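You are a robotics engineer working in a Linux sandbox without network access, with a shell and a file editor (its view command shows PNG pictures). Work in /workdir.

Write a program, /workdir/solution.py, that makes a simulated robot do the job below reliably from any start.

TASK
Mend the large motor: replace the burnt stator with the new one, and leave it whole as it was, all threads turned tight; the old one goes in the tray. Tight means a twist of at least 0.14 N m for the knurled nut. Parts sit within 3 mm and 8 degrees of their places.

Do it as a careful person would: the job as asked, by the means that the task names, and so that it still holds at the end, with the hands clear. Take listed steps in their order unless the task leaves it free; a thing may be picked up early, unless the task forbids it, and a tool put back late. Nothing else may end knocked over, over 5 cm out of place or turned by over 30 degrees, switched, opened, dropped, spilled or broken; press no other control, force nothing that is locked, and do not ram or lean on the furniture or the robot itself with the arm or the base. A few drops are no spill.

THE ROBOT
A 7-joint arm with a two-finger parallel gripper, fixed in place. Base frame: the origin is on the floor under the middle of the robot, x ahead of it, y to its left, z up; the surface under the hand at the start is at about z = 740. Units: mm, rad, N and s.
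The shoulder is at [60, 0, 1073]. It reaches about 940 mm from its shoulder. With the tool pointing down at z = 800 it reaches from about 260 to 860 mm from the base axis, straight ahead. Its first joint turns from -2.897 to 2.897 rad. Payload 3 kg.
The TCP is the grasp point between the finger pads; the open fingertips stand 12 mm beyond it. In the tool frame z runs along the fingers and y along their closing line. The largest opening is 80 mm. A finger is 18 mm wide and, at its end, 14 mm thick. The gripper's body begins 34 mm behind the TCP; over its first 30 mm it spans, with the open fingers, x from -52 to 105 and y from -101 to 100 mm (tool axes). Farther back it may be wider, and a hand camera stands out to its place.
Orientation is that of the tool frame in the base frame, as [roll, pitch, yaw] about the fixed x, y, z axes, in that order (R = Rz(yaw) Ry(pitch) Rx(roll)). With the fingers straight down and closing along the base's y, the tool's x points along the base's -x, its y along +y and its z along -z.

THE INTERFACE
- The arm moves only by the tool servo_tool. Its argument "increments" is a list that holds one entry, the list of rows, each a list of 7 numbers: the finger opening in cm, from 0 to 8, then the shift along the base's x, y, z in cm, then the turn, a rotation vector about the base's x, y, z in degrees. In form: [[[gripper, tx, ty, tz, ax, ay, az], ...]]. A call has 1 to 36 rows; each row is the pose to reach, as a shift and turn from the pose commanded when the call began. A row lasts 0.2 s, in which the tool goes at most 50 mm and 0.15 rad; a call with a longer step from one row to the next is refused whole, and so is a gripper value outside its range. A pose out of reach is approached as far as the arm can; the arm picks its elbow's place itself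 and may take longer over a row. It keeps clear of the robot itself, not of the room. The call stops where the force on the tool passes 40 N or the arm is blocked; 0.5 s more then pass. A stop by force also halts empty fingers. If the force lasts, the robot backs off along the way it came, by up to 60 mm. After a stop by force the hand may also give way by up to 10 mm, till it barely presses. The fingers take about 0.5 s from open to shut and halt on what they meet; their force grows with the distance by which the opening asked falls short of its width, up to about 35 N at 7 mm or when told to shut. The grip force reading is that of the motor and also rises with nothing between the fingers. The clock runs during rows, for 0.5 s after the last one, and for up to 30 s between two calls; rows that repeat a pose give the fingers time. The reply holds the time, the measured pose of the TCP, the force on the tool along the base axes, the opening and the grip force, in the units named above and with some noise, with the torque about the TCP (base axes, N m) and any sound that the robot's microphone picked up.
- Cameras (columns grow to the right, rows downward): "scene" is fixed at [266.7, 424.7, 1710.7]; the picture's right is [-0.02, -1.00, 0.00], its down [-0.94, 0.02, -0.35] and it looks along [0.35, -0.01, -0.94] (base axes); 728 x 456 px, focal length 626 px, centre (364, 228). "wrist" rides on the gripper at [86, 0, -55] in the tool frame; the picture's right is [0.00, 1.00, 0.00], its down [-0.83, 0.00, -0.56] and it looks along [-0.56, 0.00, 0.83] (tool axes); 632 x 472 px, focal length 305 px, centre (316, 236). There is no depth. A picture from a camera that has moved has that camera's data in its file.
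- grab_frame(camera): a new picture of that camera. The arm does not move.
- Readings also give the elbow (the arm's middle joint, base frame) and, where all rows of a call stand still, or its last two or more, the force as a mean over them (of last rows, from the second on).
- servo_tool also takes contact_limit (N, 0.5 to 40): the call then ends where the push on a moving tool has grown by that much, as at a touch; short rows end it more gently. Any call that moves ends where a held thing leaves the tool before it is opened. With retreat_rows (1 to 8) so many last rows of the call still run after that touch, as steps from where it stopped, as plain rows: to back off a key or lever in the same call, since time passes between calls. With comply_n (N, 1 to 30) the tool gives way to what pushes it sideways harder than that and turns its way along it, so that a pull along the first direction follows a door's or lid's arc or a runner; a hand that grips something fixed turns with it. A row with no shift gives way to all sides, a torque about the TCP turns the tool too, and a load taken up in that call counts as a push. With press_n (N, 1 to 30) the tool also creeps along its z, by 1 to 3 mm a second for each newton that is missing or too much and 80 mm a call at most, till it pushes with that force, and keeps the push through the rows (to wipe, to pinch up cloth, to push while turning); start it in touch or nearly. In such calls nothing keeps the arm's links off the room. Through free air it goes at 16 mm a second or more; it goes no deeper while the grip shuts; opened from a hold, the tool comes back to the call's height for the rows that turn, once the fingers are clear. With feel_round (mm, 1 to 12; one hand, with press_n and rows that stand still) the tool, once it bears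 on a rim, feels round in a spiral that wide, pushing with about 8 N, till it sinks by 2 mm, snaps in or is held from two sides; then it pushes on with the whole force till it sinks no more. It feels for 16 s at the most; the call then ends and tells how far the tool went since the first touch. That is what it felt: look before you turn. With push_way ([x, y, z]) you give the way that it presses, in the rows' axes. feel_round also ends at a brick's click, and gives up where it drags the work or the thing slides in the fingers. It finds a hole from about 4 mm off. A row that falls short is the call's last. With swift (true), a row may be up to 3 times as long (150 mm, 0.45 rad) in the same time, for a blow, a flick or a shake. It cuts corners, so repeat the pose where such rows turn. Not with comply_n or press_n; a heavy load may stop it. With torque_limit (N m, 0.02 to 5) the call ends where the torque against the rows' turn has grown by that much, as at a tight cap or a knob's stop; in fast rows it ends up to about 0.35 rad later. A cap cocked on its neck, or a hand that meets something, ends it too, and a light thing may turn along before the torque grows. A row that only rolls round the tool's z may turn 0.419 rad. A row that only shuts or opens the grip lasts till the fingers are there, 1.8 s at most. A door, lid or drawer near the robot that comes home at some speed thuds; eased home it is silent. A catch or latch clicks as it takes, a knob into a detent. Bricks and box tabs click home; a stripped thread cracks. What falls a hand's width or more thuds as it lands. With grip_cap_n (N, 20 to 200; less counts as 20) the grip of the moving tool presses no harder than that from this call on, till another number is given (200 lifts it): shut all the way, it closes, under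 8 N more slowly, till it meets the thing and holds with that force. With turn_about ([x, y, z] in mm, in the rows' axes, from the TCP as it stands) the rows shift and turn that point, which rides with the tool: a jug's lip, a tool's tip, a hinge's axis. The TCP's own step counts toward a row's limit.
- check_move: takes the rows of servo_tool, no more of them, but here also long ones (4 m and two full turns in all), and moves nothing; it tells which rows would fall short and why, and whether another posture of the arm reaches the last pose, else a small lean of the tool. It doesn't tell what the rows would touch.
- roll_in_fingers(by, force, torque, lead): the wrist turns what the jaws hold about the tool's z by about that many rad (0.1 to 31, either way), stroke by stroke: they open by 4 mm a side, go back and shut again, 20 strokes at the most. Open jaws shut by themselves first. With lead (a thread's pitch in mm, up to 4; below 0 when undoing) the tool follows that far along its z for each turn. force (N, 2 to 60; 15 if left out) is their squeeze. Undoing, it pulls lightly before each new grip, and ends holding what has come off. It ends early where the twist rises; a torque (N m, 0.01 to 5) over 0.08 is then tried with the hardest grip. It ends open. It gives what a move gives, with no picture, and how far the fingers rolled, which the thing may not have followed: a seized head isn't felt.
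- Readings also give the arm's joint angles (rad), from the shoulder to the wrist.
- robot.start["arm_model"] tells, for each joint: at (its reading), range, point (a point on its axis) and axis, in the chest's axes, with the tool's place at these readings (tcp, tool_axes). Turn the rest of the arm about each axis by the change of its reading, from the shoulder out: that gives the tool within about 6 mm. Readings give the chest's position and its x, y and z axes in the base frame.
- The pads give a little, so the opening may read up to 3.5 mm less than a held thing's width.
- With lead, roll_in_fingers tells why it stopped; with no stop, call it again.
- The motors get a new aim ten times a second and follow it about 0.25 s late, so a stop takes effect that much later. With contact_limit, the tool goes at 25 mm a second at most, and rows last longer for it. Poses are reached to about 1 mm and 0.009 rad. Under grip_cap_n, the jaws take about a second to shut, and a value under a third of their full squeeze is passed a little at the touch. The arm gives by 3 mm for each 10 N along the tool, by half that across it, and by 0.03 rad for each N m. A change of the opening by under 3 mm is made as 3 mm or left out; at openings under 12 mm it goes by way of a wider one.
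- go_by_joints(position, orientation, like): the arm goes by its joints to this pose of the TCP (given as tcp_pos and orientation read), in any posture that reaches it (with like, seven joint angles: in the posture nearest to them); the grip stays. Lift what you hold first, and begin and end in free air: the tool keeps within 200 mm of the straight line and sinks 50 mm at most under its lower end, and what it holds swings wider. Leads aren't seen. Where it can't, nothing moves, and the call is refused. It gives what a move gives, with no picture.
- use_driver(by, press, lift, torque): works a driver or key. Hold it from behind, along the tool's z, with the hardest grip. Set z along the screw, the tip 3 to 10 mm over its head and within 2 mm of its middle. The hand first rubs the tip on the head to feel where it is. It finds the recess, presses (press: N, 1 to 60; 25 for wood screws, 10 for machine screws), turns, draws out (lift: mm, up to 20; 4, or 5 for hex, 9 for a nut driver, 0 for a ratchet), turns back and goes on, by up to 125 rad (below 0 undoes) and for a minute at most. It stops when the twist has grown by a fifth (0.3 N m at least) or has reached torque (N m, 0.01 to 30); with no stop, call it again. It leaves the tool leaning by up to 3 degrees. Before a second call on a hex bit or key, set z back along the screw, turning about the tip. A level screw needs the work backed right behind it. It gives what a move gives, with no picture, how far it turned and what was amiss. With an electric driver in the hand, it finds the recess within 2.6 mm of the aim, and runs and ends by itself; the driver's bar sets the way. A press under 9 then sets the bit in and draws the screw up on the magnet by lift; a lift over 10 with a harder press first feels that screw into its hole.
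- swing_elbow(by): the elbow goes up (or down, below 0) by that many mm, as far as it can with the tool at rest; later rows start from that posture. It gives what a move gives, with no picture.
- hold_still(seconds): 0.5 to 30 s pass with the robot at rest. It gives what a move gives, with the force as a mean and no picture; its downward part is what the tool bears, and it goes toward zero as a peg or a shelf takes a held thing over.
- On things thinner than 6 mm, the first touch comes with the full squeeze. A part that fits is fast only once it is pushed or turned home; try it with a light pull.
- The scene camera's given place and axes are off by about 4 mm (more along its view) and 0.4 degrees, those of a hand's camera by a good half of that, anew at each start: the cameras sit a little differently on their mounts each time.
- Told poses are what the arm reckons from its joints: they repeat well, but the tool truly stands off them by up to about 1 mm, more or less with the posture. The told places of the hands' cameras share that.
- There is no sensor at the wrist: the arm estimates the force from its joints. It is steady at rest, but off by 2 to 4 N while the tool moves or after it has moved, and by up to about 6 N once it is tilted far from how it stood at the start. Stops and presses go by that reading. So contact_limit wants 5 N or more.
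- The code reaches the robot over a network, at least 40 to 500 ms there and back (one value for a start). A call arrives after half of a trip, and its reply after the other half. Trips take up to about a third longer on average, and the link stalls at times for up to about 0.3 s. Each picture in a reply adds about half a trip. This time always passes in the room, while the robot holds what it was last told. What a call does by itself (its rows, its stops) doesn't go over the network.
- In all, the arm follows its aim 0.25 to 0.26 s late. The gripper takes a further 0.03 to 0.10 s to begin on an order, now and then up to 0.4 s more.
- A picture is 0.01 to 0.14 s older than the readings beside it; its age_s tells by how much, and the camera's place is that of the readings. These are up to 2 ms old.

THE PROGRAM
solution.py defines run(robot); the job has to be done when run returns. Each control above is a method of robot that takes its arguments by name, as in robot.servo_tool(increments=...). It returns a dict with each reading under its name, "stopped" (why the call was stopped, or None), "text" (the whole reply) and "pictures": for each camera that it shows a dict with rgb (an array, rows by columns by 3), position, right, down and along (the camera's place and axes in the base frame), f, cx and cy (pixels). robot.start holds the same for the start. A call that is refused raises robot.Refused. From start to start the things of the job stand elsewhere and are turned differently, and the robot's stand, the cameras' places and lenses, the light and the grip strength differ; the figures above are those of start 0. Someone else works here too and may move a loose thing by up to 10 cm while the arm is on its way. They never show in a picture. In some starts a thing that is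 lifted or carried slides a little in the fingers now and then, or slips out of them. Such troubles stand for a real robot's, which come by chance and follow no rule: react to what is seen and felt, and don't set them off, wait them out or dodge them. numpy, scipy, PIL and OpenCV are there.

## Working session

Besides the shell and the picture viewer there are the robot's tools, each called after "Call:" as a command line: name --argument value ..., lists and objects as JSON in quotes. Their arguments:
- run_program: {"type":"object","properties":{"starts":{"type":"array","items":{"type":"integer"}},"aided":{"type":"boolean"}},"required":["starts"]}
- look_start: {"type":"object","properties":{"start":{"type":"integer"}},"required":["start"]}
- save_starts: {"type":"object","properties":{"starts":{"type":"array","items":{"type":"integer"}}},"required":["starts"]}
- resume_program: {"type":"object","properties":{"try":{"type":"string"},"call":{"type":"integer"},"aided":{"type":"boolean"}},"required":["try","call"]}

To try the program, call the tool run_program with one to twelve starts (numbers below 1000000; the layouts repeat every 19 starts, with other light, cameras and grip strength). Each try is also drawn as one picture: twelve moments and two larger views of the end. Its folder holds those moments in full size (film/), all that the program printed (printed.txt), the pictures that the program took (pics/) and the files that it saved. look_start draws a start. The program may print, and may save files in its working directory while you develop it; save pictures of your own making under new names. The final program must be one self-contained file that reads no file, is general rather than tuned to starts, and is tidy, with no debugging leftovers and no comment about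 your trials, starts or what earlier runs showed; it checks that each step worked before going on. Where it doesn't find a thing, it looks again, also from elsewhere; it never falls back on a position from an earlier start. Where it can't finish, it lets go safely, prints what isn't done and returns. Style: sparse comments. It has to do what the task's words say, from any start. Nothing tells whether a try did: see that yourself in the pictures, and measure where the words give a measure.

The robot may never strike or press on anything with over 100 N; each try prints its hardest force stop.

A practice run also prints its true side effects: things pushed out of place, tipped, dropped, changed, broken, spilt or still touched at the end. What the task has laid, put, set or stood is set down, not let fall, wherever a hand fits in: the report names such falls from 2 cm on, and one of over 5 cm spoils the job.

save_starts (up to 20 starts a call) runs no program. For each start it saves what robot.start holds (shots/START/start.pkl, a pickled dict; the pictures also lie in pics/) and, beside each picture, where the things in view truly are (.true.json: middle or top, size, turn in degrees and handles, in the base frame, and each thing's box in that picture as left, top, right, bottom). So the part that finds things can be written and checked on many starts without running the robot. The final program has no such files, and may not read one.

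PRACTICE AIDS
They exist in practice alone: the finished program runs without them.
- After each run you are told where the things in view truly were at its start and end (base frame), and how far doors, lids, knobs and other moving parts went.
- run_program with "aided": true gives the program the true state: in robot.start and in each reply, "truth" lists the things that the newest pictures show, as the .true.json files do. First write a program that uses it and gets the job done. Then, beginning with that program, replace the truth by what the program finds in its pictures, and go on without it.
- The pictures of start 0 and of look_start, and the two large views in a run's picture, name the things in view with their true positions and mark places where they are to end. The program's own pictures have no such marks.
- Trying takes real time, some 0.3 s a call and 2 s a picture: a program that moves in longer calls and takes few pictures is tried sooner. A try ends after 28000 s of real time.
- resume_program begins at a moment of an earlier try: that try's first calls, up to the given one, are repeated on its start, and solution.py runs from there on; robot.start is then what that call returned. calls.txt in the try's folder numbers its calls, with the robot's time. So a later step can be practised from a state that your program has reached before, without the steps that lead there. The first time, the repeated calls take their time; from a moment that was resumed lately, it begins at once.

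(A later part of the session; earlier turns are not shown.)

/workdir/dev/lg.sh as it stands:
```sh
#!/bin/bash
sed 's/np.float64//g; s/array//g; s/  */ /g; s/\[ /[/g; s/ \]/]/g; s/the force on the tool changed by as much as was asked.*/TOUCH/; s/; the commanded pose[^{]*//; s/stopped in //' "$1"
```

```bash
cd /workdir; cat dev/core_a.py
```

```text
"""Mend the large motor: take it apart, swap the stator and put it together again.

Units are mm, rad and N. Once the motor is found, all poses are in the bench frame: its origin is on the floor
under the shaft, and the stator's tab points along -y.
"""
from dataclasses import dataclass, field
from typing import Callable

import cv2
import numpy as np
from scipy.optimize import least_squares
from scipy.spatial.transform import Rotation

TABLE, SCREW_TOP, POST_TOP, SHAFT_TOP = 740., 750.7, 764., 820.
TRAY_FLOOR, TRAY_RIM = 744., 765.
PITCH = 1.25
UP = np.array([0., 0., 1.])


class Mishap(Exception):
    """A step went wrong and may be tried again."""


class GiveUp(Exception):
    """The job can't be finished."""


# ---------------------------------------------------------------- geometry

def turn(vector):
    return Rotation.from_rotvec(vector).as_matrix()


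def about_z(angle):
    return turn(UP * angle)


def unit(v):
    return v / np.linalg.norm(v, axis=-1, keepdims=True)


def wrap(angle):
    return (angle + np.pi) % (2 * np.pi) - np.pi


class Pose:
    def __init__(self, at=(0, 0, 0), axes=np.eye(3)):
        self.at, self.axes = np.array(at, float), axes

    def __matmul__(self, other):
        return Pose(self.place(other.at), self.axes @ other.axes)

    def place(self, points):
        return self.at + np.asarray(points, float) @ self.axes.T

    def inverse(self):
        return Pose(-self.at @ self.axes, self.axes.T)

    def lifted(self, by):
        return Pose(self.at + by * UP, self.axes)

    def at_height(self, z):
        return self.lifted(z - self.at[2])

    def nudged(self, by):
        return Pose(self.at + by[:3], turn(by[3:]) @ self.axes)

    def heading(self):
        return np.arctan2(self.axes[1, 0], self.axes[0, 0])

    def tilt(self):
        return np.arccos(min(abs(self.axes[2, 2]), 1))


def hand(x, y, z, yaw=0.):
    """Fingers down; at yaw 0 they close along x and the camera is on the -y side."""
    return Pose((x, y, z), about_z(yaw + np.pi / 2) @ np.diag([-1., 1., -1.]))


def yaw_of(tool):
    return wrap(tool.heading() + np.pi / 2)


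# ---------------------------------------------------------------- pictures

class View:
    """A picture whose camera hangs on `anchor` by `mount`: a turn and a shift in the camera's axes."""

    def __init__(self, picture, frame, anchor, mount, white):
        rgb = np.clip(np.asarray(picture['rgb'], np.float32) * (150 / white).astype(np.float32), 0, 300)
        self.soft = cv2.GaussianBlur(np.sqrt(rgb * 255), (0, 0), .6)
        self.hsv = cv2.cvtColor(cv2.GaussianBlur(rgb / 255, (0, 0), .7), cv2.COLOR_RGB2HSV)
        self.size = np.array(rgb.shape[1::-1])
        self.f, self.mid = picture['f'], np.array([picture['cx'], picture['cy']]) - .5
        self.anchor, self.told = frame.inverse().place(anchor), camera_axes(picture) @ frame.axes
        self.hang(mount)

    def hang(self, mount):
        self.axes = turn(mount[:3]) @ self.told
        self.eye = self.anchor + mount[3:] @ self.told

    def project(self, points):
        d = (points - self.eye) @ self.axes.T
        return self.mid + self.f * d[..., :2] / np.maximum(d[..., 2:], 1.)

    def onto(self, pixel, z):
        ray = (np.asarray(pixel, float) - self.mid) / self.f @ self.axes[:2] + self.axes[2]
        return self.eye + ray * (z - self.eye[2]) / min(ray[2], -.05)

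    def colour(self, hues, saturation, value=.12, palest=1.):
        h, s, v = self.hsv.transpose(2, 0, 1)
        return (((h - hues[0]) % 360 < hues[1] - hues[0]) & (s > saturation) & (s <= palest) & (v > value)).astype(np.uint8)

    def clutter(self):
        return ((self.hsv[..., 1] > .42) | (self.hsv[..., 2] < .3)).astype(np.uint8)

    def read(self, mask, points, outside=0):
        pixels = self.project(points).astype(np.float32)
        return cv2.remap(mask, pixels.reshape(-1, pixels.shape[-2], 2), None, cv2.INTER_NEAREST,
                         borderValue=outside).reshape(pixels.shape[:-1])

    def blobs(self, mask, z, least, most):
        """Middles of the patches that cover so many square mm at height z."""
        _, _, stats, middles = cv2.connectedComponentsWithStats(cv2.morphologyEx(mask, cv2.MORPH_CLOSE, np.ones((5, 5))))
        found = []
        for count, middle in zip(stats[1:, cv2.CC_STAT_AREA], middles[1:]):
            if count >= 12:
                point, right, down = (self.onto(middle + d, z) for d in ((0, 0), (1, 0), (0, 1)))
                if least < count * abs(np.cross(right - point, down - point)[2]) < most:
                    found.append(point)
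        return found


def camera_axes(picture):
    return np.array([picture[k] for k in ('right', 'down', 'along')], float)


def white_of(picture):
    return np.maximum(np.median(np.reshape(picture['rgb'], (-1, 3)), 0), 20)


BLUE, GREEN, RED = ((205, 240), .48), ((120, 180), .4, .06), ((-15, 16), .42)
BRASS, COPPER, MAT = ((30, 55), .5), ((14, 40), .35), ((190, 235), .1, .3, .42)

# Rows of an edge model: point, tangent, outward normal, and the change of colour going outwards.
ANY, LIGHTER, REDDER = np.zeros(3), np.ones(3) / 3 ** .5, np.array([.82, -.41, -.41])


def arc(middle, radius, first, last, change, count):
    a = np.linspace(first, last, count)
    out = np.stack([np.cos(a), np.sin(a), 0 * a], 1)
    return np.hstack([middle + radius * out, out[:, [1, 0, 2]] * [-1, 1, 1], out, np.tile(change, (count, 1))])


def ring(middle, radius, change, count=24):
    return arc(np.array(middle, float), radius, 0, 2 * np.pi * (1 - 1 / count), change, count)


def line(a, b, out, change, count):
    a, b = np.array(a, float), np.array(b, float)
    return np.hstack([np.linspace(a, b, count), np.tile(np.r_[unit(b - a), out, change], (count, 1))])


def silhouette(eye, radius, top, bottom):
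    near, half = np.arctan2(eye[1], eye[0]), np.arccos(radius / max(np.hypot(*eye[:2]), radius))
    far_z, near_z = (top, bottom) if eye[2] > top else (bottom, top) if eye[2] < bottom else (top, top)
    edges = [arc(far_z * UP, radius, near + half, near - half + 2 * np.pi, ANY, 24),
             arc(near_z * UP, radius, near - half, near + half, ANY, 16)]
    for a in (near - half, near + half):
        out = np.array([np.cos(a), np.sin(a), 0])
        edges.append(line(radius * out + bottom * UP, radius * out + top * UP, out, ANY, 5))
    return np.vstack(edges)


def placed(edges, pose):
    return np.hstack([pose.place(edges[:, :3]), edges[:, 3:6] @ pose.axes.T, edges[:, 6:9] @ pose.axes.T, edges[:, 9:]])


def edge_profiles(view, edges, offsets):
    """How strongly the colour changes as expected, at these pixel offsets across each edge."""
    at = view.project(edges[:, :3])
    along = unit(view.project(edges[:, :3] + .1 * edges[:, 3:6]) - at + 1e-9)
    across = along[:, ::-1] * [1, -1]
    across *= np.sign(np.sum(across * (view.project(edges[:, :3] + .1 * edges[:, 6:9]) - at), 1))[:, None]
    grid = at[:, None] + offsets[None, :, None] * across[:, None]
    step = sum(side / 2 * cv2.remap(view.soft, np.float32(grid + (.75 * side * across + k * along)[:, None]), None,
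                                    cv2.INTER_LINEAR, borderMode=cv2.BORDER_REPLICATE)
               for side in (-1, 1) for k in (-.7, .7))
    change = edges[:, None, 9:]
    strength = np.where(change.any(2), np.sum(step * change, 2), np.linalg.norm(step, axis=2))
    return at, across, np.maximum(strength, 0) * np.all((at > 2) & (at < view.size - 3), 1)[:, None]


def edge_score(view, edges, slack=1.):
    strength = edge_profiles(view, edges, np.linspace(-slack, slack, 5))[2].max(1)
    return np.mean(np.minimum(strength / 30, 1))


def match_edges(view, edges, reach):
    offsets = np.arange(-reach, reach + .01, .25)
    at, across, strength = edge_profiles(view, edges, offsets)
    best = np.argmax(strength * np.exp(-.5 * (offsets / reach) ** 2), 1)
    weight = np.clip((strength[np.arange(len(best)), best] - 5) / 15, 0, 1) * (best > 0) * (best < len(offsets) - 1)
    return at + offsets[best, None] * across, across, weight


def fit(views, shape, guess, spread, reaches=(5, 3, 2, 1.5)):
    """Adjust parameters till the edges of shape(parameters, view) lie on those in the pictures.
    Returns the parameters and the share of edge points that agree."""
    x = guess = np.array(guess, float)
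    spread = np.array(spread, float)
    for reach in reaches:
        found = [match_edges(view, shape(x, view), reach) for view in views]
        seen = np.concatenate([weight for _, _, weight in found])

        def misses(p):
            gaps = []
            for view, (spots, across, _) in zip(views, found):
                points = shape(p, view)[:, :3]
                gaps.append(np.sum((view.project(points) - spots) * across, 1))
            return np.concatenate(gaps)

        for _ in range(2):
            miss = misses(x)
            weight = np.sqrt(seen / (1 + (miss / (.35 * reach)) ** 2))
            slopes = np.stack([(misses(x + d) - miss) * weight * 1e3 for d in np.diag(spread) * 1e-3], 1)
            x = x - spread * np.linalg.lstsq(np.vstack([slopes, np.eye(len(x))]),
                                             np.r_[miss * weight, (x - guess) / spread], rcond=None)[0]
    return x, np.mean((np.abs(misses(x)) < .8) & (seen > .2))


# ---------------------------------------------------------------- parts

@dataclass(eq=False)
class Part:
    """A part's frame is in the middle of its top face. `grip` is the TCP's height in it, `seat` its z in the motor."""
    name: str
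    radius: float
    height: float
    grip: float
    seat: float
    colour: tuple
    band: float
    face: np.ndarray
    side: tuple = None

    def edges(self, pose, view):
        edges = self.face
        if self.side:
            edges = np.vstack([edges, silhouette(pose.inverse().place(view.eye), *self.side)])
        return placed(edges, pose)

    def fit(self, view, pose, spread, reaches=(5, 3, 2, 1.5)):
        x, agreement = fit([view], lambda p, v: self.edges(pose.nudged(p), v), np.zeros(6), spread, reaches)
        return pose.nudged(x), agreement

    def shows(self, view, pose):
        """Share of a ring on the top face that has the part's colour."""
        return view.read(view.colour(*self.colour), pose.place(ring((0, 0, 0), self.band, ANY)[:, :3])).mean()


def stator_edges():
    edges = [ring((0, 0, 0), 5.9, LIGHTER), ring((0, 0, 0), 9.65, REDDER)]
    for angle in np.radians(range(0, 360, 30)):
        edges.append(placed(line((19.2, -2, -1.75), (19.2, 2, -1.75), (1, 0, 0), -REDDER, 3), Pose(axes=about_z(angle))))
        for s in (-1, 1):
            slot = line((10.5, .76 * s, -.75), (17, .76 * s, -.75), (0, s, 0), LIGHTER, 3)
            edges.append(placed(slot, Pose(axes=about_z(angle + np.pi / 12))))
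    return np.vstack(edges)


TAB = np.vstack([ring((31, y, -20), 1.87, -LIGHTER, 10) for y in (-4.5, 0, 4.5)]
                + [line((27, 6.8 * s, -20), (33, 6.8 * s, -20), (0, s, 0), LIGHTER, 4) for s in (-1, 1)]
                + [line((35, -5, -20), (35, 5, -20), (1, 0, 0), LIGHTER, 5)])
HUB = np.vstack([ring((0, 0, 0), 5.9, LIGHTER), ring((0, 0, 0), 9.65, REDDER)])
SCREWS = np.vstack([ring((x, y, SCREW_TOP), 3.15, -LIGHTER, 12) for x in (-37, 37) for y in (-34, 34)])
HOLE = ring((0, 0, 0), 4.1, LIGHTER)

NUT = Part('knurled nut', 14, 15, -2, 824.5, BLUE, 9, HOLE, (13.95, -1.2, -11))
BEARING = Part('ball bearing', 11, 9, 4, 809, RED, 7.6,
               np.vstack([ring((0, 0, 0), 6.25, REDDER), ring((0, 0, 0), 9, -REDDER)]), (10.85, 0, -9.2))
BELL = Part('motor bell', 25, 34, -8, 800, GREEN, 22.5,
            np.vstack([HOLE, ring((0, 0, 0), 20.75, LIGHTER, 36)]), (24.7, -1.1, -34.2))
SLEEVE = Part('spacer sleeve', 8.3, 12, 1, 796, BRASS, 6.3, HOLE, (8.2, 0, -12.1))
NEW = Part('new stator', 20.5, 26, 3.5, 784, COPPER, 14, np.vstack([stator_edges(), TAB]))
BURNT = Part('burnt stator', 20.5, 26, 3.5, 784, ((0, 361), -1, 0), 14,
             np.vstack([ring((0, 0, 0), 5.9, LIGHTER), ring((0, 0, 0), 9.65, -LIGHTER), TAB]))
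STATORS = (NEW, BURNT)
STATOR_REST, STATOR_LEAN = TABLE + 23.4, np.radians(10)


def lying_stator(x, y, heading, z=STATOR_REST):
    """A loose stator rests on its tab and leans away from it."""
    return Pose((x, y, z), about_z(heading) @ turn([0, -STATOR_LEAN, 0]))


def seated(part):
    return Pose(part.seat * UP, about_z(-np.pi / 2))
```

```bash
cd /workdir; sed -n 1,420p dev/core_b.py
```

```text
# ---------------------------------------------------------------- arm

class Arm:
    def __init__(self, robot):
        self.robot, self.reading, self.frame, self.opening = robot, robot.start, Pose(), 80.
        self.aim = self.tool

    @property
    def tool(self):
        axes = Rotation.from_euler('xyz', self.reading['orientation']).as_matrix()
        return self.frame.inverse() @ Pose(self.reading['tcp_pos'], axes)

    def reframe(self, pose):
        self.frame, self.aim = self.frame @ pose, pose.inverse() @ self.aim

    def rows(self, steps):
        rows = []
        for pose, opening in steps:
            shift = self.frame.axes @ (pose.at - self.aim.at)
            spin = self.frame.axes @ Rotation.from_matrix(pose.axes @ self.aim.axes.T).as_rotvec()
            rows.append([float(x) for x in (opening / 10, *shift / 10, *np.degrees(spin))])
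        return rows

    def send(self, steps, **limits):
        """Run (pose, opening) steps; tells whether they were cut short."""
        for first in range(0, len(steps), 36):
            batch = steps[first:first + 36]
            self.reading = self.robot.servo_tool(increments=[self.rows(batch)], **limits)
            self.aim, self.opening = batch[-1]
            if self.reading['stopped'] or 'press_n' in limits:
                self.aim = self.tool
                return True
        return False

    def go(self, pose, opening=None, step=40.):
        opening = self.opening if opening is None else opening
        for _ in range(2):
            if self.send([(p, opening) for p in between(self.aim, pose, step) + [pose]]):
                raise Mishap(f"the arm stopped on its way ({self.reading['stopped']})")
            if np.abs(self.tool.at - pose.at).max() < 1.2:
                return
            self.aim = self.tool

    def probe(self, pose, step=3., force=6):
        """Move slowly till something is touched; tells whether it was."""
        return self.send([(p, self.opening) for p in between(self.aim, pose, step) + [pose]], contact_limit=force)

    def feel_down(self, width):
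        self.send([(self.aim, self.opening)] * 3, press_n=8, feel_round=width)

    def grip(self, opening):
        self.send([(self.aim, opening)] * 3)

    def holds(self, part):
        return self.opening == 0 and -4 < self.reading['grip_width'] - 2 * part.radius < 2

    def raise_elbow(self):
        self.reading = self.robot.swing_elbow(by=300)


def between(a, b, step, swing=.13):
    """Evenly spaced poses from a to b; the hand never turns through its back side."""
    yaw = yaw_of(b) - yaw_of(a)
    lean = Rotation.from_matrix(about_z(-yaw) @ b.axes @ a.axes.T).as_rotvec()
    count = int(max(np.linalg.norm(b.at - a.at) / step, np.hypot(yaw, np.linalg.norm(lean)) / swing)) + 1
    return [Pose(a.at + t * (b.at - a.at), about_z(t * yaw) @ turn(t * lean) @ a.axes)
            for t in np.arange(1, count + 1) / count]


# ---------------------------------------------------------------- finding things

def floor_grid(z=TABLE):
    x, y = np.meshgrid(np.arange(-340., 340, 2), np.arange(-340., 280, 2))
    return np.stack([x, y, np.full_like(x, z)], -1)


def find_motor_top(view):
    """The blue nut that has a green bell under it and the mat around it."""
    green, mat = view.colour(*GREEN), view.colour(*MAT)
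    best, found = .7, None
    for x, y, _ in view.blobs(view.colour(*BLUE), NUT.seat - 3, 250, 1800):
        bell = view.read(green, np.stack([ring((x, y, z), 22, ANY)[:, :3] for z in (780, 790, 800)])).mean()
        around = view.read(mat, np.stack([ring((x, y, TABLE), r, ANY)[:, :3] for r in (65, 75, 90)])).mean()
        if bell > .3 and bell + around > best:
            best, found = bell + around, np.array([x, y, 0])
    return found


def find_posts(view, motor):
    """Heading of the yellow posts that flank the stator's tab."""
    points = np.stack([ring((0, 0, POST_TOP), r, ANY, 180)[:, :3] for r in range(26, 42)])
    hits = points[view.read(view.colour(*BRASS), motor + points) > 0]
    return np.arctan2(*hits.mean(0)[1::-1]) if len(hits) > 30 else None


def find_tray(view):
    red = cv2.morphologyEx(view.colour(*RED), cv2.MORPH_OPEN, np.ones((3, 3)))
    mask = view.read(red, floor_grid(TRAY_RIM)) & view.read(red, floor_grid(TABLE + 2))
    contours, _ = cv2.findContours(mask, cv2.RETR_EXTERNAL, cv2.CHAIN_APPROX_SIMPLE)
    for contour in sorted(contours, key=cv2.contourArea, reverse=True)[:3]:
        middle, size, angle = cv2.minAreaRect(contour * 2)
        if 95 < min(size) and max(size) < 125:
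            return Pose((*(floor_grid()[0, 0, :2] + middle), TRAY_FLOOR), about_z(np.radians(angle)))
    return None


def candidates(view, part):
    area = np.pi * part.radius ** 2
    if part is BURNT:
        return view.blobs(view.colour((0, 361), -1, -1) - view.colour((0, 361), -1, .27), STATOR_REST - 8, .6 * area, 3 * area)
    if part is NEW:
        return view.blobs(view.colour(*COPPER), STATOR_REST, .35 * area, 1.6 * area)
    if part is BEARING:
        return view.blobs(view.colour(*RED), TABLE + part.height, .15 * area, .9 * area)
    return view.blobs(view.colour(*part.colour), TABLE + part.height / 2, .6 * area, 4 * area)


def fit_loose(view, part, point):
    """Pose of a part that stands on the bench near this point, or None."""
    if part in STATORS:
        hub = lambda p, _: placed(part.face[:48], Pose((*p, STATOR_REST)))
        (x, y), _ = fit([view], hub, point[:2], (4, 4), (7, 4, 2))
        guess = max((lying_stator(x, y, a) for a in np.radians(range(0, 360, 3))),
                    key=lambda p: edge_score(view, placed(TAB, p), 1.5) + edge_score(view, part.edges(p, view)))
        pose, agreement = part.fit(view, guess, (2, 2, .3, .015, .015, .1), (3, 2, 1.5))
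        if edge_score(view, placed(TAB, pose)) < .4:
            return None
    else:
        guess = Pose((*point[:2], TABLE + part.height), about_z(-np.pi / 2))
        pose, agreement = part.fit(view, guess, (4, 4, .01, 1e-4, 1e-4, 1e-4), (8, 5, 3, 2, 1.5))
    return pose if agreement > .6 and part.shows(view, pose) > .4 else None


def fit_on_shaft(view, part):
    """Pose of a part that sits on the shaft at any height, or None."""
    poses = [seated(part).at_height(z) for z in np.arange(part.seat - 3, SHAFT_TOP + part.height + 1, .5)]
    guess = max(poses, key=lambda p: edge_score(view, part.edges(p, view)) * (.3 + part.shows(view, p)))
    pose, agreement = part.fit(view, guess, (.1, .1, 1, 1e-4, 1e-4, .03), (2, 1.5))
    return pose if agreement > .4 and part.shows(view, pose) > .4 else None


def on_shaft(pose):
    return pose is not None and np.hypot(*pose.at[:2]) < 3


# ---------------------------------------------------------------- the job

TRAVEL = 850.
OVERVIEW = hand(-20, -130, 1000)
OUTLOOKS = (OVERVIEW, hand(-110, -40, 980), hand(70, -40, 980), hand(-60, -230, 980))
STROKE, LEAD = 2 * np.pi / 3, PITCH / 3
# The gripper's body as boxes in the tool frame: least x, most x, half width in y, distance behind the TCP.
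BODY = np.array([(-20, 20, 101, 34), (-32, 32, 75, 44), (-52, 105, 34, 42)])
FINGERS_DOWN = np.diag([1., -1., -1.])


class Job:
    def __init__(self, robot):
        self.robot, self.arm = robot, Arm(robot)
        wrist = robot.start['pictures']['wrist']
        self.white = white_of(wrist)
        self.mount = np.r_[0, 0, 0, camera_axes(wrist) @ (np.array(wrist['position']) - robot.start['tcp_pos'])]
        self.place = {part: seated(part) for part in (NUT, BEARING, BELL, SLEEVE, BURNT)}
        self.held = self.tray = self.clutter = self.mat_corner = self.view = None

    def look(self, balance=False):
        picture = self.robot.grab_frame(camera='wrist')['pictures']['wrist']
        if balance:
            self.white = white_of(picture)
        self.view = View(picture, self.arm.frame, self.arm.reading['tcp_pos'], self.mount, self.white)
        return self.view

    def look_from_above(self):
        picture = self.robot.grab_frame(camera='scene')['pictures']['scene']
        return View(picture, self.arm.frame, picture['position'], np.zeros(6), white_of(picture))

    def travel(self, pose, opening=None, height=TRAVEL):
        """Up, across and down."""
        arm = self.arm
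        if np.hypot(*(pose.at - arm.aim.at)[:2]) > 12 or abs(yaw_of(pose) - yaw_of(arm.aim)) > .2:
            if arm.aim.at[2] < height - 2:
                arm.go(arm.aim.at_height(height))
            if pose.at[2] < height - 2:
                arm.go(pose.at_height(height), opening)
        arm.go(pose, opening)

    # ---- getting to know the bench

    def find_motor(self):
        arm, start = self.arm, self.arm.aim
        for back, yaw in ((0, 0), (120, 0), (120, .9), (160, -.9), (200, 1.5)):
            if back:
                arm.go(Pose(start.at - back * unit(start.at * [1, 1, 0]) + 40 * UP, about_z(yaw) @ start.axes))
            motor = find_motor_top(self.look_from_above())
            if motor is None:
                motor = find_motor_top(self.look())
            if motor is not None:
                break
        else:
            raise GiveUp('the motor was not found')
        arm.reframe(Pose(motor, about_z(np.arctan2(motor[1], motor[0]) - np.pi / 2)))
        arm.go(Pose(OVERVIEW.at, arm.aim.axes))
        for pose in (OVERVIEW, hand(0, -40, 950), hand(-30, -40, 950, -.8), hand(0, -40, 950, .8)):
            arm.go(pose)
            view = self.look(balance=pose is OVERVIEW)
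            motor = find_motor_top(view)
            posts = None if motor is None else find_posts(view, motor)
            if posts is not None:
                arm.reframe(Pose(motor, about_z(posts + np.pi / 2)))
                return
        raise GiveUp('the motor was not recognised from close by')

    def calibrate(self):
        """Views of the nut and the plate's screws from several sides give the motor's pose and the camera's mount."""
        views, marks = [], []
        for z, yaw in ((910, 0), (850, 1.1), (850, -1.1), (865, 0)):
            self.arm.go(hand(0, 0, z, yaw))
            view = self.look()
            near = [p for p in view.blobs(view.colour(*BLUE), NUT.seat - 5, 400, 1800) if np.hypot(*p[:2]) < 20]
            if not near:
                raise Mishap('the nut is not in view')
            pose, _ = NUT.fit(view, Pose((*near[0][:2], NUT.seat)), (4, 4, 4, 1e-4, 1e-4, 1e-4), (8, 5, 3, 2))
            views.append(view)
            marks.append(view.project(pose.at))
        spread = np.array([.005, .005, .005, 3, 3, 5])

        def misses(p):
            for view in views:
                view.hang(self.mount + p[:6])
            return np.r_[np.ravel([v.project(np.r_[p[6:], NUT.seat]) - m for v, m in zip(views, marks)]) / .3, p[:6] / spread]

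        def shape(p, view):
            view.hang(self.mount + p[:6])
            motor = Pose((*p[6:8], 0), about_z(p[8]))
            return np.vstack([NUT.edges(motor.lifted(NUT.seat), view), placed(SCREWS, motor)])

        rough = least_squares(misses, np.zeros(8), x_scale=np.r_[spread, 1, 1]).x
        heading = max(np.radians(np.arange(-15, 15, .5)),
                      key=lambda a: sum(edge_score(v, shape(np.r_[rough, a], v), 2) for v in views))
        x, agreement = fit(views, shape, np.r_[rough, heading], np.r_[2 * spread, 5, 5, .05], (5, 4, 2.5, 1.5, 1.5))
        if agreement < .6:
            raise Mishap('the views of the motor do not agree')
        self.mount = self.mount + x[:6]
        self.arm.reframe(Pose((*x[6:8], 0), about_z(x[8])))

    def survey(self):
        self.travel(OVERVIEW)
        self.arm.raise_elbow()
        view, grid = self.look(), floor_grid()
        self.clutter = view.read(view.clutter(), grid, outside=1)
        mat = cv2.morphologyEx(view.read(view.colour(*MAT), grid), cv2.MORPH_OPEN, np.ones((9, 9)))
        _, labels, stats, _ = cv2.connectedComponentsWithStats(mat)
        if len(stats) < 2:
            raise Mishap('the mat is not in view')
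        self.mat_corner = np.percentile(grid[labels == 1 + np.argmax(stats[1:, cv2.CC_STAT_AREA])][:, :2], 99.5, axis=0)
        self.tray = find_tray(view)
        for point in self.in_reach(candidates(view, NEW))[:1]:
            self.place[NEW] = Pose(point)

    def in_reach(self, points, near=(0, 0)):
        points = [p for p in points if np.all(p[:2] < self.mat_corner + 15) and np.hypot(*p[:2]) < 380]
        return sorted(points, key=lambda p: np.hypot(*(p[:2] - near[:2])))

    def outlook(self, point, z):
        x, y = np.minimum(point[:2] - [0, 25], self.mat_corner - [100, 60])
        return hand(x, y, z)

    def find_near(self, part, point, reach):
        view = self.look()
        for guess in self.in_reach(candidates(view, part), point)[:4]:
            pose = fit_loose(view, part, guess) if np.hypot(*(guess - point)[:2]) < reach else None
            if pose is not None:
                return pose
        return None

    def check_shaft(self, part):
        self.travel(hand(0, 0, TRAVEL))
        return fit_on_shaft(self.look(), part)

    def locate(self, part):
        """Look for a part where it was last, then all over the bench."""
        last = self.place.get(part)
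        pose = self.check_shaft(part) if on_shaft(last) else None
        if pose is None and last is not None:
            pose = self.inspect(part, last.at)
        for outlook in OUTLOOKS:
            if pose is None:
                self.travel(outlook)
                for point in self.in_reach(candidates(self.look(), part))[:3]:
                    pose = pose or self.inspect(part, point)
        pose = pose or self.check_shaft(part)
        if pose is None:
            raise Mishap(f'the {part.name} was not found')
        self.place[part] = pose
        return pose

    def inspect(self, part, point):
        self.travel(self.outlook(point, 875 if part in STATORS else TRAVEL))
        return self.find_near(part, point, 130)

    # ---- planning

    def crowding(self, tool):
        """How far the gripper's body would come beyond the mat's far edges, where wall and leaflet stand,
        or too near the motor."""
        corners = [(x, y, -back) for *xs, half, back in BODY for x in xs for y in (-half, half)]
        beyond = np.maximum(tool.place(corners)[:, :2].max(0) - self.mat_corner - 5, 0).sum()
        wide = any(on_shaft(self.place.get(part)) for part in (BELL, *STATORS))
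        least, most, half, back = BODY.T
        near = 0
        for z, radius in ((SHAFT_TOP, 4), (BELL.seat, BELL.radius if wide else 4)):
            x, y, depth = tool.inverse().place((0, 0, z))
            gaps = [np.maximum(least - x, x - most) - radius, abs(y) - half - radius, depth + back]
            near = max(near, 10 - np.max(gaps, 0).min())
        return beyond + 10 * near

    def in_the_way(self, part, pose, tool):
        """Share of the room for the fingertips that other things take up."""
        r = part.radius
        points = tool.place([[(x, side * y, 12) for x in (-10, -5, 0, 5, 10) for y in np.linspace(r + 4, r + 24, 6)]
                             for side in (-1, 1)])
        own = np.zeros(self.view.size[::-1], np.uint8)
        hull = np.vstack([ring((0, 0, z), r + 2, ANY)[:, :3] for z in (0, -part.height)])
        cv2.fillConvexPoly(own, cv2.convexHull(np.int32(self.view.project(pose.place(hull)))), 1)
        if part in STATORS:
            tab = [(x, y, z) for x in (15, 37) for y in (-9, 9) for z in (-19, -26)]
            cv2.fillConvexPoly(own, cv2.convexHull(np.int32(self.view.project(pose.place(tab)))), 1)
        return self.view.read(self.view.clutter() & (1 - own), points).mean()

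    def plan_grip(self, part, pose):
        """The part's pose, turned to suit the hand if it is round, and the hand's pose in the part's frame."""
        options = []
        for angle in np.radians(range(-120, 121, 30) if part in STATORS else range(-120, 121, 15)):
            if part in STATORS:
                turned, hold = pose, Pose(part.grip * UP, about_z(angle) @ FINGERS_DOWN)
            else:
                turned, hold = Pose(pose.at, about_z(angle - np.pi / 2)), Pose(part.grip * UP, FINGERS_DOWN)
            tool = turned @ hold
            yaw = yaw_of(tool)
            cost = 4 * abs(yaw) + 4 * abs(angle) + 100 * max(abs(yaw) - 2.1, 0)
            if not on_shaft(pose):
                cost += self.crowding(tool) + 150 * self.in_the_way(part, pose, tool)
            options.append((cost, turned, hold))
        return min(options, key=lambda option: option[0])[1:]

    def free_spot(self, part):
        """The nearest clear place in front of the motor."""
        grid = floor_grid()
        taken = self.clutter.copy()
        for other, pose in self.place.items():
            if other is not part:
                taken[np.linalg.norm(grid[..., :2] - pose.at[:2], axis=2) < other.radius] = 1
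        room = 2 * cv2.distanceTransform(1 - taken, cv2.DIST_L2, 5)
        x, y = grid[..., 0], grid[..., 1]
        cost = np.hypot(x + 20, y + 100) + 20 * np.maximum(part.radius + 36 - room, 0)
        cost[(y > -100) | (x > self.mat_corner[0] - 115)] = np.inf
        return grid[np.unravel_index(np.argmin(cost), cost.shape)]

    # ---- handling

    def pick(self, part):
        arm, opening = self.arm, 2 * part.radius + 16
        pose, hold = self.plan_grip(part, self.locate(part))
        if on_shaft(pose):
            if abs(pose.at[2] - part.seat) < 1.5:
                pose = seated(part)
            if part is NUT:
                self.unscrew(pose)
                return
            self.travel((pose @ hold).at_height(SHAFT_TOP + 18), opening)
        else:
            hover = pose @ hold @ Pose((0, 0, -36))
            self.travel(hover.at_height(TRAVEL), opening)
            if self.crowding(pose @ hold) <= 0:
                arm.go(hover)
            elif arm.probe(hover, step=5):
                raise Mishap(f'the hand met something over the {part.name}')
            pose = self.refine(part, pose)
        tool = pose @ hold
        arm.probe(tool, step=5)
        if np.linalg.norm(arm.tool.at - tool.at) > 3:
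            raise Mishap(f'the fingers met something on the way to the {part.name}')
        arm.grip(0)
        if not arm.holds(part):
            raise Mishap(f'the {part.name} is not in the fingers')
        self.held = hold.inverse()
        self.lift(part)

    def refine(self, part, pose):
        """A last look before gripping."""
        view = self.look()
        spread = (1.5, 1.5, .3, .015, .015, .03) if part in STATORS else (2, 2, .01, 1e-4, 1e-4, 1e-4)
        seen, agreement = part.fit(view, pose, spread)
        if agreement < .55 or part.shows(view, seen) < .4:
            raise Mishap(f'the {part.name} is no longer there')
        return seen

    def carry_height(self, part):
        return SHAFT_TOP + 8 + part.height + part.grip

    def lift(self, part):
        arm = self.arm
        top = arm.aim.at_height(self.carry_height(part))
        if on_shaft(arm.aim):
            if arm.probe(top, step=5, force=15):
                raise Mishap(f'the {part.name} did not come off the shaft')
        else:
            arm.go(top, step=25)

    def measure_held(self, part):
        arm = self.arm
        view = self.look()
        if not arm.holds(part):
            raise Mishap(f'the {part.name} has left the fingers')
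        seen, agreement = part.fit(view, arm.tool @ self.held, (1, 1, 2, .03, .03, .03))
        return view

    def carry(self, part, goal):
```

```bash
cd /workdir; sed -n 420,620p dev/core_b.py; cat dev/wrap.py
```

```text
    def carry(self, part, goal):
        """Bring the held part over its goal; returns the picture from there."""
        self.place[part] = Pose((*self.arm.tool.at[:2], part.seat), goal.axes)
        self.travel((goal @ self.held.inverse()).at_height(self.carry_height(part)), height=self.carry_height(part))
        return self.measure_held(part)

    def release(self, part, gap=16):
        arm = self.arm
        if not arm.holds(part):
            raise Mishap(f'the {part.name} has left the fingers')
        self.place[part] = arm.tool @ self.held
        arm.grip(2 * part.radius + gap)
        self.held = None
        arm.go(arm.aim.at_height(TRAVEL), step=25)

    def set_down(self, part, goal, gap=16):
        arm, tool = self.arm, goal @ self.held.inverse()
        arm.go(tool.lifted(25), step=25)
        if not arm.probe(tool.lifted(-6)) or abs(arm.tool.at[2] - tool.at[2]) > 4:
            raise Mishap(f'the {part.name} did not come to rest where it should')
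        self.release(part, gap)

    def park(self, part):
        for _ in range(4):
            spot = self.free_spot(part)
            goal = seated(part).lifted(TABLE + part.height - part.seat)
            goal.at[:2] = spot[:2]
            view = self.carry(part, goal)
            grid = floor_grid()
            offset = grid - spot
            below = (np.linalg.norm(offset, axis=2) < part.radius + 22) & (offset[..., 1] < 8)
            blocked = view.read(view.clutter(), grid) & below
            if blocked.sum() < 6:
                self.set_down(part, goal)
                return
            self.clutter |= cv2.dilate(blocked, np.ones((15, 15), np.uint8))
        raise Mishap(f'there is no room for the {part.name}')

    def scrap(self, part):
        for outlook in (None, *OUTLOOKS):
            if self.tray is None and outlook:
                self.travel(outlook)
                self.tray = find_tray(self.look())
            if self.tray is None:
                continue
            options = [Pose(self.tray.place((x, y, part.height)), about_z(yaw - np.pi / 2))
                       for x in (-6, 0, 6) for y in (-6, 0, 6) for yaw in np.radians(range(-120, 121, 10))]
            goal = min(options, key=lambda p: self.crowding(p @ self.held.inverse())
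                       + 4 * abs(yaw_of(p @ self.held.inverse())) + np.hypot(*(p.at - self.tray.at)[:2]))
            before, self.tray = self.tray, find_tray(self.carry(part, goal))
            if self.tray is not None and np.linalg.norm(self.tray.at - before.at) < 6:
                self.set_down(part, goal, gap=8)
                return
        raise Mishap('the tray was not found')

    def slide_on(self, part):
        arm = self.arm
        self.carry(part, seated(part))
        home = seated(part) @ self.held.inverse()
        arm.go(home.at_height(self.carry_height(part)))
        arm.probe(home.lifted(-4), step=4)
        for width in (2, 2, 3, 4):
            if arm.tool.at[2] > home.at[2] + 1.5 and arm.holds(part):
                arm.feel_down(width)
        if abs(arm.tool.at[2] - home.at[2]) > 2:
            raise Mishap(f'the {part.name} did not go down to its seat')
        self.release(part)
        self.check_seated(part)

    def check_seated(self, part):
        pose = self.check_shaft(part)
        if pose is None or abs(pose.at[2] - part.seat) > 2:
            raise Mishap(f'the {part.name} is not on its seat')
        self.place[part] = seated(part)

    # ---- the nut

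    def stroke(self, way, swing=.36, regrip=True, **limits):
        """Turn the nut a third of a turn, up (+1) or down (-1) its thread. Returns how far the hand turned."""
        arm, z = self.arm, self.arm.aim.at[2]
        first, last = hand(0, 0, z, -way * STROKE / 2), hand(0, 0, z + way * LEAD, way * STROKE / 2)
        if regrip:
            back = [arm.aim] * 2 + between(arm.aim, first, 40, .36) + [first]
            if arm.send([(p, 2 * NUT.radius + 10) for p in back] + [(first, 0)] * 3):
                raise Mishap('the hand was stopped at the nut')
        if not arm.holds(NUT):
            raise Mishap('the nut is not in the fingers')
        arm.send([(p, 0) for p in between(first, last, 40, swing) + [last]], **limits)
        return way * (yaw_of(arm.tool) - yaw_of(first))

    def straddle_nut(self, pose, way):
        tool = hand(0, 0, pose.at[2] + NUT.grip, -way * STROKE / 2)
        self.travel(tool.at_height(TRAVEL), 2 * NUT.radius + 10)
        if self.arm.probe(tool, step=5):
            raise Mishap('the fingers met something on the way to the nut')

    def comes_off(self):
        """A light pull tells whether the thread still holds."""
        arm, rest = self.arm, self.arm.aim
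        before = arm.tool.at[2]
        arm.send([(rest.lifted(dz), 0) for dz in (1.5, 3, 3)])
        if arm.tool.at[2] - before > 1.8:
            return True
        arm.send([(rest, 0)] * 2)
        return False

    def unscrew(self, pose):
        arm = self.arm
        self.straddle_nut(pose, +1)
        for _ in range(30):
            self.stroke(+1)
            if arm.aim.at[2] - NUT.grip - NUT.height > SHAFT_TOP - 5 and self.comes_off():
                self.held = Pose(NUT.grip * UP, FINGERS_DOWN).inverse()
                self.lift(NUT)
                return
        raise Mishap('the nut does not come off')

    def screw_on(self, part):
        arm = self.arm
        self.carry(NUT, Pose(NUT.seat * UP, about_z(STROKE / 2 - np.pi / 2)))
        home = Pose(NUT.seat * UP, about_z(STROKE / 2 - np.pi / 2)) @ self.held.inverse()
        arm.probe(home.lifted(3), step=2)
        if arm.tool.at[2] - home.at[2] > 9.2:
            arm.feel_down(2)
        arm.send([(hand(0, 0, arm.tool.at[2] - 1, STROKE / 2), 0)] * 2)
        self.stroke(-1, regrip=False)
        if self.comes_off():
            raise Mishap('the thread did not take')
        self.release(NUT)
        tight = False
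        for _ in range(4):
            pose = self.check_shaft(NUT)
            if pose is None:
                raise Mishap('the nut is not on the shaft')
            if tight and pose.at[2] < NUT.seat + .7:
                return
            tight = self.run_down(pose)
        raise Mishap('the nut did not come tight on its seat')

    def run_down(self, pose):
        """Turn briskly till near the seat, then slowly; tight is when a fresh grip meets the twist at once."""
        self.straddle_nut(pose, -1)
        for _ in range(int((pose.at[2] - NUT.seat) / LEAD) - 1):
            self.stroke(-1)
        tight = any(self.stroke(-1, swing=.08, torque_limit=twist) < .15 for twist in (.4,) * 5 + (.25,) * 2)
        self.arm.grip(2 * NUT.radius + 16)
        self.arm.go(self.arm.aim.at_height(TRAVEL), step=25)
        return tight

    # ---- sequence

    def persist(self, action, *args):
        for _ in range(5):
            try:
                return action(*args)
            except Mishap as mishap:
                print(f'{mishap}; trying again')
                self.back_off()
        raise GiveUp('it went wrong five times')

    def back_off(self):
        arm = self.arm
        arm.aim = arm.tool
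        if self.held is None or arm.reading['grip_width'] < 5:
            self.held = None
            arm.grip(min(arm.reading['grip_width'] + 10, 80))
        if arm.aim.at[2] < TRAVEL:
            arm.probe(arm.aim.at_height(TRAVEL + 10), step=5, force=20)

    def move(self, part, deliver):
        if self.held is None:
            self.pick(part)
        deliver(part)

    def steps(self):
        yield 'find the motor', self.find_motor
        yield 'measure the motor', self.calibrate
        yield 'look over the bench', self.survey
        for part in (NUT, BEARING, BELL, SLEEVE):
            yield f'take off the {part.name}', self.move, part, self.park
        yield 'put the burnt stator in the tray', self.move, BURNT, self.scrap
        for part in (NEW, SLEEVE, BELL, BEARING):
            yield f'fit the {part.name}', self.move, part, self.slide_on
        yield 'screw the nut on tight', self.move, NUT, self.screw_on
        yield 'take the hand clear', self.travel, OVERVIEW, 80


def run(robot):
    job = Job(robot)
    steps = list(job.steps())
    for index, (_, *action) in enumerate(steps):
        try:
            job.persist(*action)
        except (GiveUp, robot.Refused) as reason:
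            print(f'Stopped, as {reason}. Not done:', '; '.join(step[0] for step in steps[index:]))
            return
    print('The motor is mended.')


# ================= development logging
import pickle, time, traceback
np.set_printoptions(precision=2, suppress=True, linewidth=220)
LOG = open('log.txt', 'w', buffering=1)
def L(*a): print(*a, file=LOG)
class Spy:
    def __init__(s, robot): s.r = robot; s.start = robot.start; s.Refused = robot.Refused; s.job = None; s.n = 0; s.pic = 0; s.truth = {}; s.note(robot.start)
    def note(s, o):
        for t in o.get('truth') or []: s.truth[t['name']] = t
    def __getattr__(s, name):
        def call(**kw):
            o = getattr(s.r, name)(**kw); s.n += 1; s.note(o); j = s.job; F = j.arm.frame.inverse()
            if name == 'grab_frame':
                s.pic += 1; cam = kw['camera']; d = dict(o['pictures'][cam]); d.update(tcp=j.arm.reading['tcp_pos'], ori=j.arm.reading['orientation'], frame=(j.arm.frame.at, j.arm.frame.axes), mount=j.mount, white=j.white, truth=o.get('truth'), w=j.arm.reading['grip_width'], held=j.held and (j.held.at, j.held.axes))
                d['rgb'] = cv2.imencode('.png', d['rgb'])[1]
                pickle.dump(d, open(f'v{s.pic:03d}.pkl', 'wb')); L(f'{s.n} pic v{s.pic:03d} {cam}')
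            elif 'tcp_pos' in o:
                T = F @ Pose(o['tcp_pos'], Rotation.from_euler('xyz', o['orientation']).as_matrix())
                extra = {k: v for k, v in o.items() if k not in KNOWN and not k.startswith('stopped')}
                L(s.n, o['clock'], name[:5], {k[:5]: v for k, v in kw.items() if k != 'increments'} or '', T.at.round(1), 'yaw %.1f tilt %.1f' % (np.degrees(yaw_of(T)), np.degrees(T.tilt())), 'F', (np.array(o['ft_force']) @ j.arm.frame.axes).round(1), 'Tz', o['torque'][2], 'w', o['grip_width'], 'elb %.0f' % F.place(o['elbow'])[0], (o['stopped'] or '')[:110], extra or '')
            else: L(s.n, name, o['text'])
            return o
        return call
KNOWN = {'stopped', 'text', 'clock', 'tcp_pos', 'orientation', 'ft_force', 'mean force', 'torque', 'grip_width', 'grasp_force', 'joint angles', 'elbow', 'chest position', 'chest axes', 'truth', 'pictures', "joints allow a turn about the tool's z of", 'stops so far'}
SPY = None
def true_of(part):
    t = SPY.truth.get(part.name)
    if not t: return ''
    F = SPY.job.arm.frame
    return 'true c', F.inverse().place(t['centre']).round(1), 'yaw', round(np.degrees(wrap(np.radians(t['yaw']) - F.heading()))), 'tilt', t['tilt']
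def desc(p): return p and (p.at.round(2), 'hd %.1f tilt %.1f' % (np.degrees(p.heading()), np.degrees(p.tilt())))
_fit = Part.fit
def _pfit(self, view, pose, spread, *a):
    p, ag = _fit(self, view, pose, spread, *a)
    L('    fit', self.name, *desc(p), 'moved', (p.at - pose.at).round(1), 'agree %.2f shows %.2f' % (ag, self.shows(view, p)), *true_of(self)); return p, ag
Part.fit = _pfit
def spy_on(name):
    f = getattr(Job, name)
    def g(self, *a, **k):
        L('>>', name, *[x.name if isinstance(x, Part) else desc(x) if isinstance(x, Pose) else '' for x in a])
        try: r = f(self, *a, **k)
        except Mishap as m: L('!!', name, m); raise
        if name == 'stroke': L('    turned %.3f' % r, *true_of(NUT))
        if name == 'calibrate': L('    mount', np.degrees(self.mount[:3]), self.mount[3:], 'motor', self.arm.frame.at, np.degrees(self.arm.frame.heading()), *true_of(NUT))
        if name == 'survey': L('    mat', self.mat_corner, 'tray', desc(self.tray), 'new', desc(self.place.get(NEW)), *true_of(NEW))
        if name == 'plan_grip': L('    plan', desc(r[0]), 'tool yaw', np.degrees(yaw_of(r[0] @ r[1])), 'crowd', self.crowding(r[0] @ r[1]))
        return r
    setattr(Job, name, g)
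for _n in 'find_motor calibrate survey locate pick plan_grip park scrap slide_on screw_on unscrew stroke measure_held check_seated back_off'.split(): spy_on(_n)
_run, _init = run, Job.__init__
def _jinit(self, robot): _init(self, robot); robot.job = self
Job.__init__ = _jinit
def run(robot):
    global SPY
    SPY = Spy(robot)
    try: _run(SPY)
    except Exception: L(traceback.format_exc()); print(traceback.format_exc()[-600:])
    print('clock', SPY.job.arm.reading['clock'])
```

```bash
cd /workdir; dev/lg.sh runs/017_start4/log.txt | grep -n '!!' ; wc -l runs/017_start4/log.txt
```

```text
225:!! pick the fingers met something on the way to the new stator
242:!! pick the fingers met something on the way to the new stator
259:!! pick the fingers met something on the way to the new stator
276:!! pick the fingers met something on the way to the new stator
293:!! pick the fingers met something on the way to the new stator
296 runs/017_start4/log.txt
```

```bash
cd /workdir; dev/lg.sh runs/017_start4/log.txt | sed -n 205,243p | cut -c1-220; ls runs/017_start4 runs/017_start4/film | head -80
```

```text
>> measure_held burnt stator
119 pic v017 wrist
 fit burnt stator [108.38 -103.3 853.94] hd -89.6 tilt 0.9 moved [-0.4 -0. -0.5] agree 0.95 shows 1.00 true c [108.7 -111.2 841.] yaw 1 tilt 0
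120 235.8 servo [109.3 -102.5 798.4] yaw 0.4 tilt 0.0 F [0.3 0.4 -1.1] Tz -0.08 w 40.0 elb -53 
121 238.7 servo {'conta': 6} [109.6 -102.8 773.5] yaw 0.4 tilt 0.0 F [0.9 0.1 0.4] Tz -0.14 w 40.0 elb -45 row 11: TOUCH
122 240.1 servo [109.6 -102.9 773.5] yaw 0.4 tilt 0.0 F [0.9 -0. 1.8] Tz -0.13 w 49.2 elb -45 
123 241.8 servo [109.1 -103.1 850.] yaw 0.4 tilt 0.0 F [-1.1 -0.1 0.] Tz -0.21 w 49.2 elb -66 
>> pick new stator
>> locate new stator
124 244.0 servo [-14.2 145.8 874.8] yaw -0.1 tilt 0.2 F [-0.7 0.7 -0.8] Tz -0.12 w 49.2 elb -95 
125 pic v018 wrist
 fit new stator [-14.08 187.05 763.34] hd -73.9 tilt 9.8 moved [-0.1 0. -0.1] agree 0.94 shows 1.00 true c [-11.7 178. 752.] yaw 16 tilt 10
>> plan_grip new stator (([-14.08, 187.05, 763.34]), 'hd -73.9 tilt 9.8')
 plan (([-14.08, 187.05, 763.34]), 'hd -73.9 tilt 9.8') tool yaw 16.07621017618611 crowd 42.14571483582614
126 246.9 servo [-17.9 192.1 850.4] yaw 16.2 tilt 9.5 F [1.1 -0. 0.9] Tz -0.2 w 57.2 elb -103 
127 247.7 servo [-18. 192.1 850.5] yaw 16.2 tilt 9.5 F [1.1 -0. 0.9] Tz -0.2 w 57.2 elb -103 {'out of reach, approached as far as the arm can': 'row 1 (row 1: the arm is stretched; short by 4.0 mm and 0.017 rad)'}
128 250.0 servo {'conta': 6} [-17. 191.1 817.6] yaw 16.2 tilt 9.4 F [0.5 0.1 0.7] Tz -0.06 w 57.2 elb -104 {'out of reach, approached as far as the arm can': 'row 8 (row 8: the arm is stretched; short by 5.0 mm and 0.0 r
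129 pic v019 wrist
 fit new stator [-14.25 187.13 763.29] hd -74.0 tilt 9.3 moved [-0.2 0.1 -0.] agree 0.96 shows 0.96 true c [-11.7 178. 752.] yaw 16 tilt 10
130 252.7 servo {'conta': 6} [-15. 184.8 781.3] yaw 16.0 tilt 8.9 F [2.1 1.3 -0.2] Tz -0.1 w 57.2 elb -90 
!! pick the fingers met something on the way to the new stator
>> back_off
131 254.0 servo [-15.3 185. 781.4] yaw 16.0 tilt 8.8 F [2.5 1.2 0.1] Tz -0.08 w 67.0 elb -90 
132 258.1 servo {'conta': 20} [-15.7 185.3 860.8] yaw 16.0 tilt 8.8 F [-0.5 -0.2 -0.6] Tz -0.25 w 67.0 elb -88 
>> pick new stator
>> locate new stator
133 259.5 servo [-14. 147.1 875.7] yaw -0.1 tilt 0.1 F [1.3 1.4 0.6] Tz -0.18 w 67.0 elb -71 
134 pic v020 wrist
 fit new stator [-13.76 187.18 763.33] hd -74.1 tilt 9.8 moved [-0.1 0. -0.1] agree 0.93 shows 1.00 true c [-11.7 178. 752.] yaw 16 tilt 10
>> plan_grip new stator (([-13.76, 187.18, 763.33]), 'hd -74.1 tilt 9.8')
 plan (([-13.76, 187.18, 763.33]), 'hd -74.1 tilt 9.8') tool yaw 15.929986828790335 crowd 42.16935669688809
135 261.4 servo [-16.2 191.9 851.3] yaw 15.7 tilt 9.5 F [0.2 -1.4 -0.8] Tz -0.19 w 57.2 elb -100 
136 262.6 servo [-16.8 191.6 850.] yaw 15.6 tilt 9.8 F [1.2 -1.8 -0.1] Tz -0.03 w 57.2 elb -102 
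137 264.9 servo {'conta': 6} [-16.7 190.9 817.] yaw 15.6 tilt 9.6 F [1.1 -0. 0.3] Tz -0.03 w 57.2 elb -103 {'out of reach, approached as far as the arm can': 'row 8 (row 8: the arm is stretched; short by 5.0 mm and 0.0 r
138 pic v021 wrist
 fit new stator [-14.11 187.03 763.27] hd -74.1 tilt 9.3 moved [-0.3 -0.2 -0.1] agree 0.96 shows 0.92 true c [-11.7 178. 752.] yaw 16 tilt 10
139 267.6 servo {'conta': 6} [-14.9 184.5 781.4] yaw 16.0 tilt 9.2 F [-0.3 -0.3 0.8] Tz 0.04 w 57.2 elb -104 
!! pick the fingers met something on the way to the new stator
>> back_off
runs/017_start4:
calls.txt
film
film.png
log.txt
pics
printed.txt
solution.py
v001.pkl
v002.pkl
v003.pkl
v004.pkl
v005.pkl
v006.pkl
v007.pkl
v008.pkl
v009.pkl
v010.pkl
v011.pkl
v012.pkl
v013.pkl
v014.pkl
v015.pkl
v016.pkl
v017.pkl
v018.pkl
v019.pkl
v020.pkl
v021.pkl
v022.pkl
v023.pkl
v024.pkl
v025.pkl
v026.pkl
v027.pkl

runs/017_start4/film:
00_0s.png
01_14s.png
02_37s.png
03_55s.png
04_79s.png
05_97s.png
06_123s.png
07_147s.png
08_183s.png
09_217s.png
10_277s.png
11_319s.png
```

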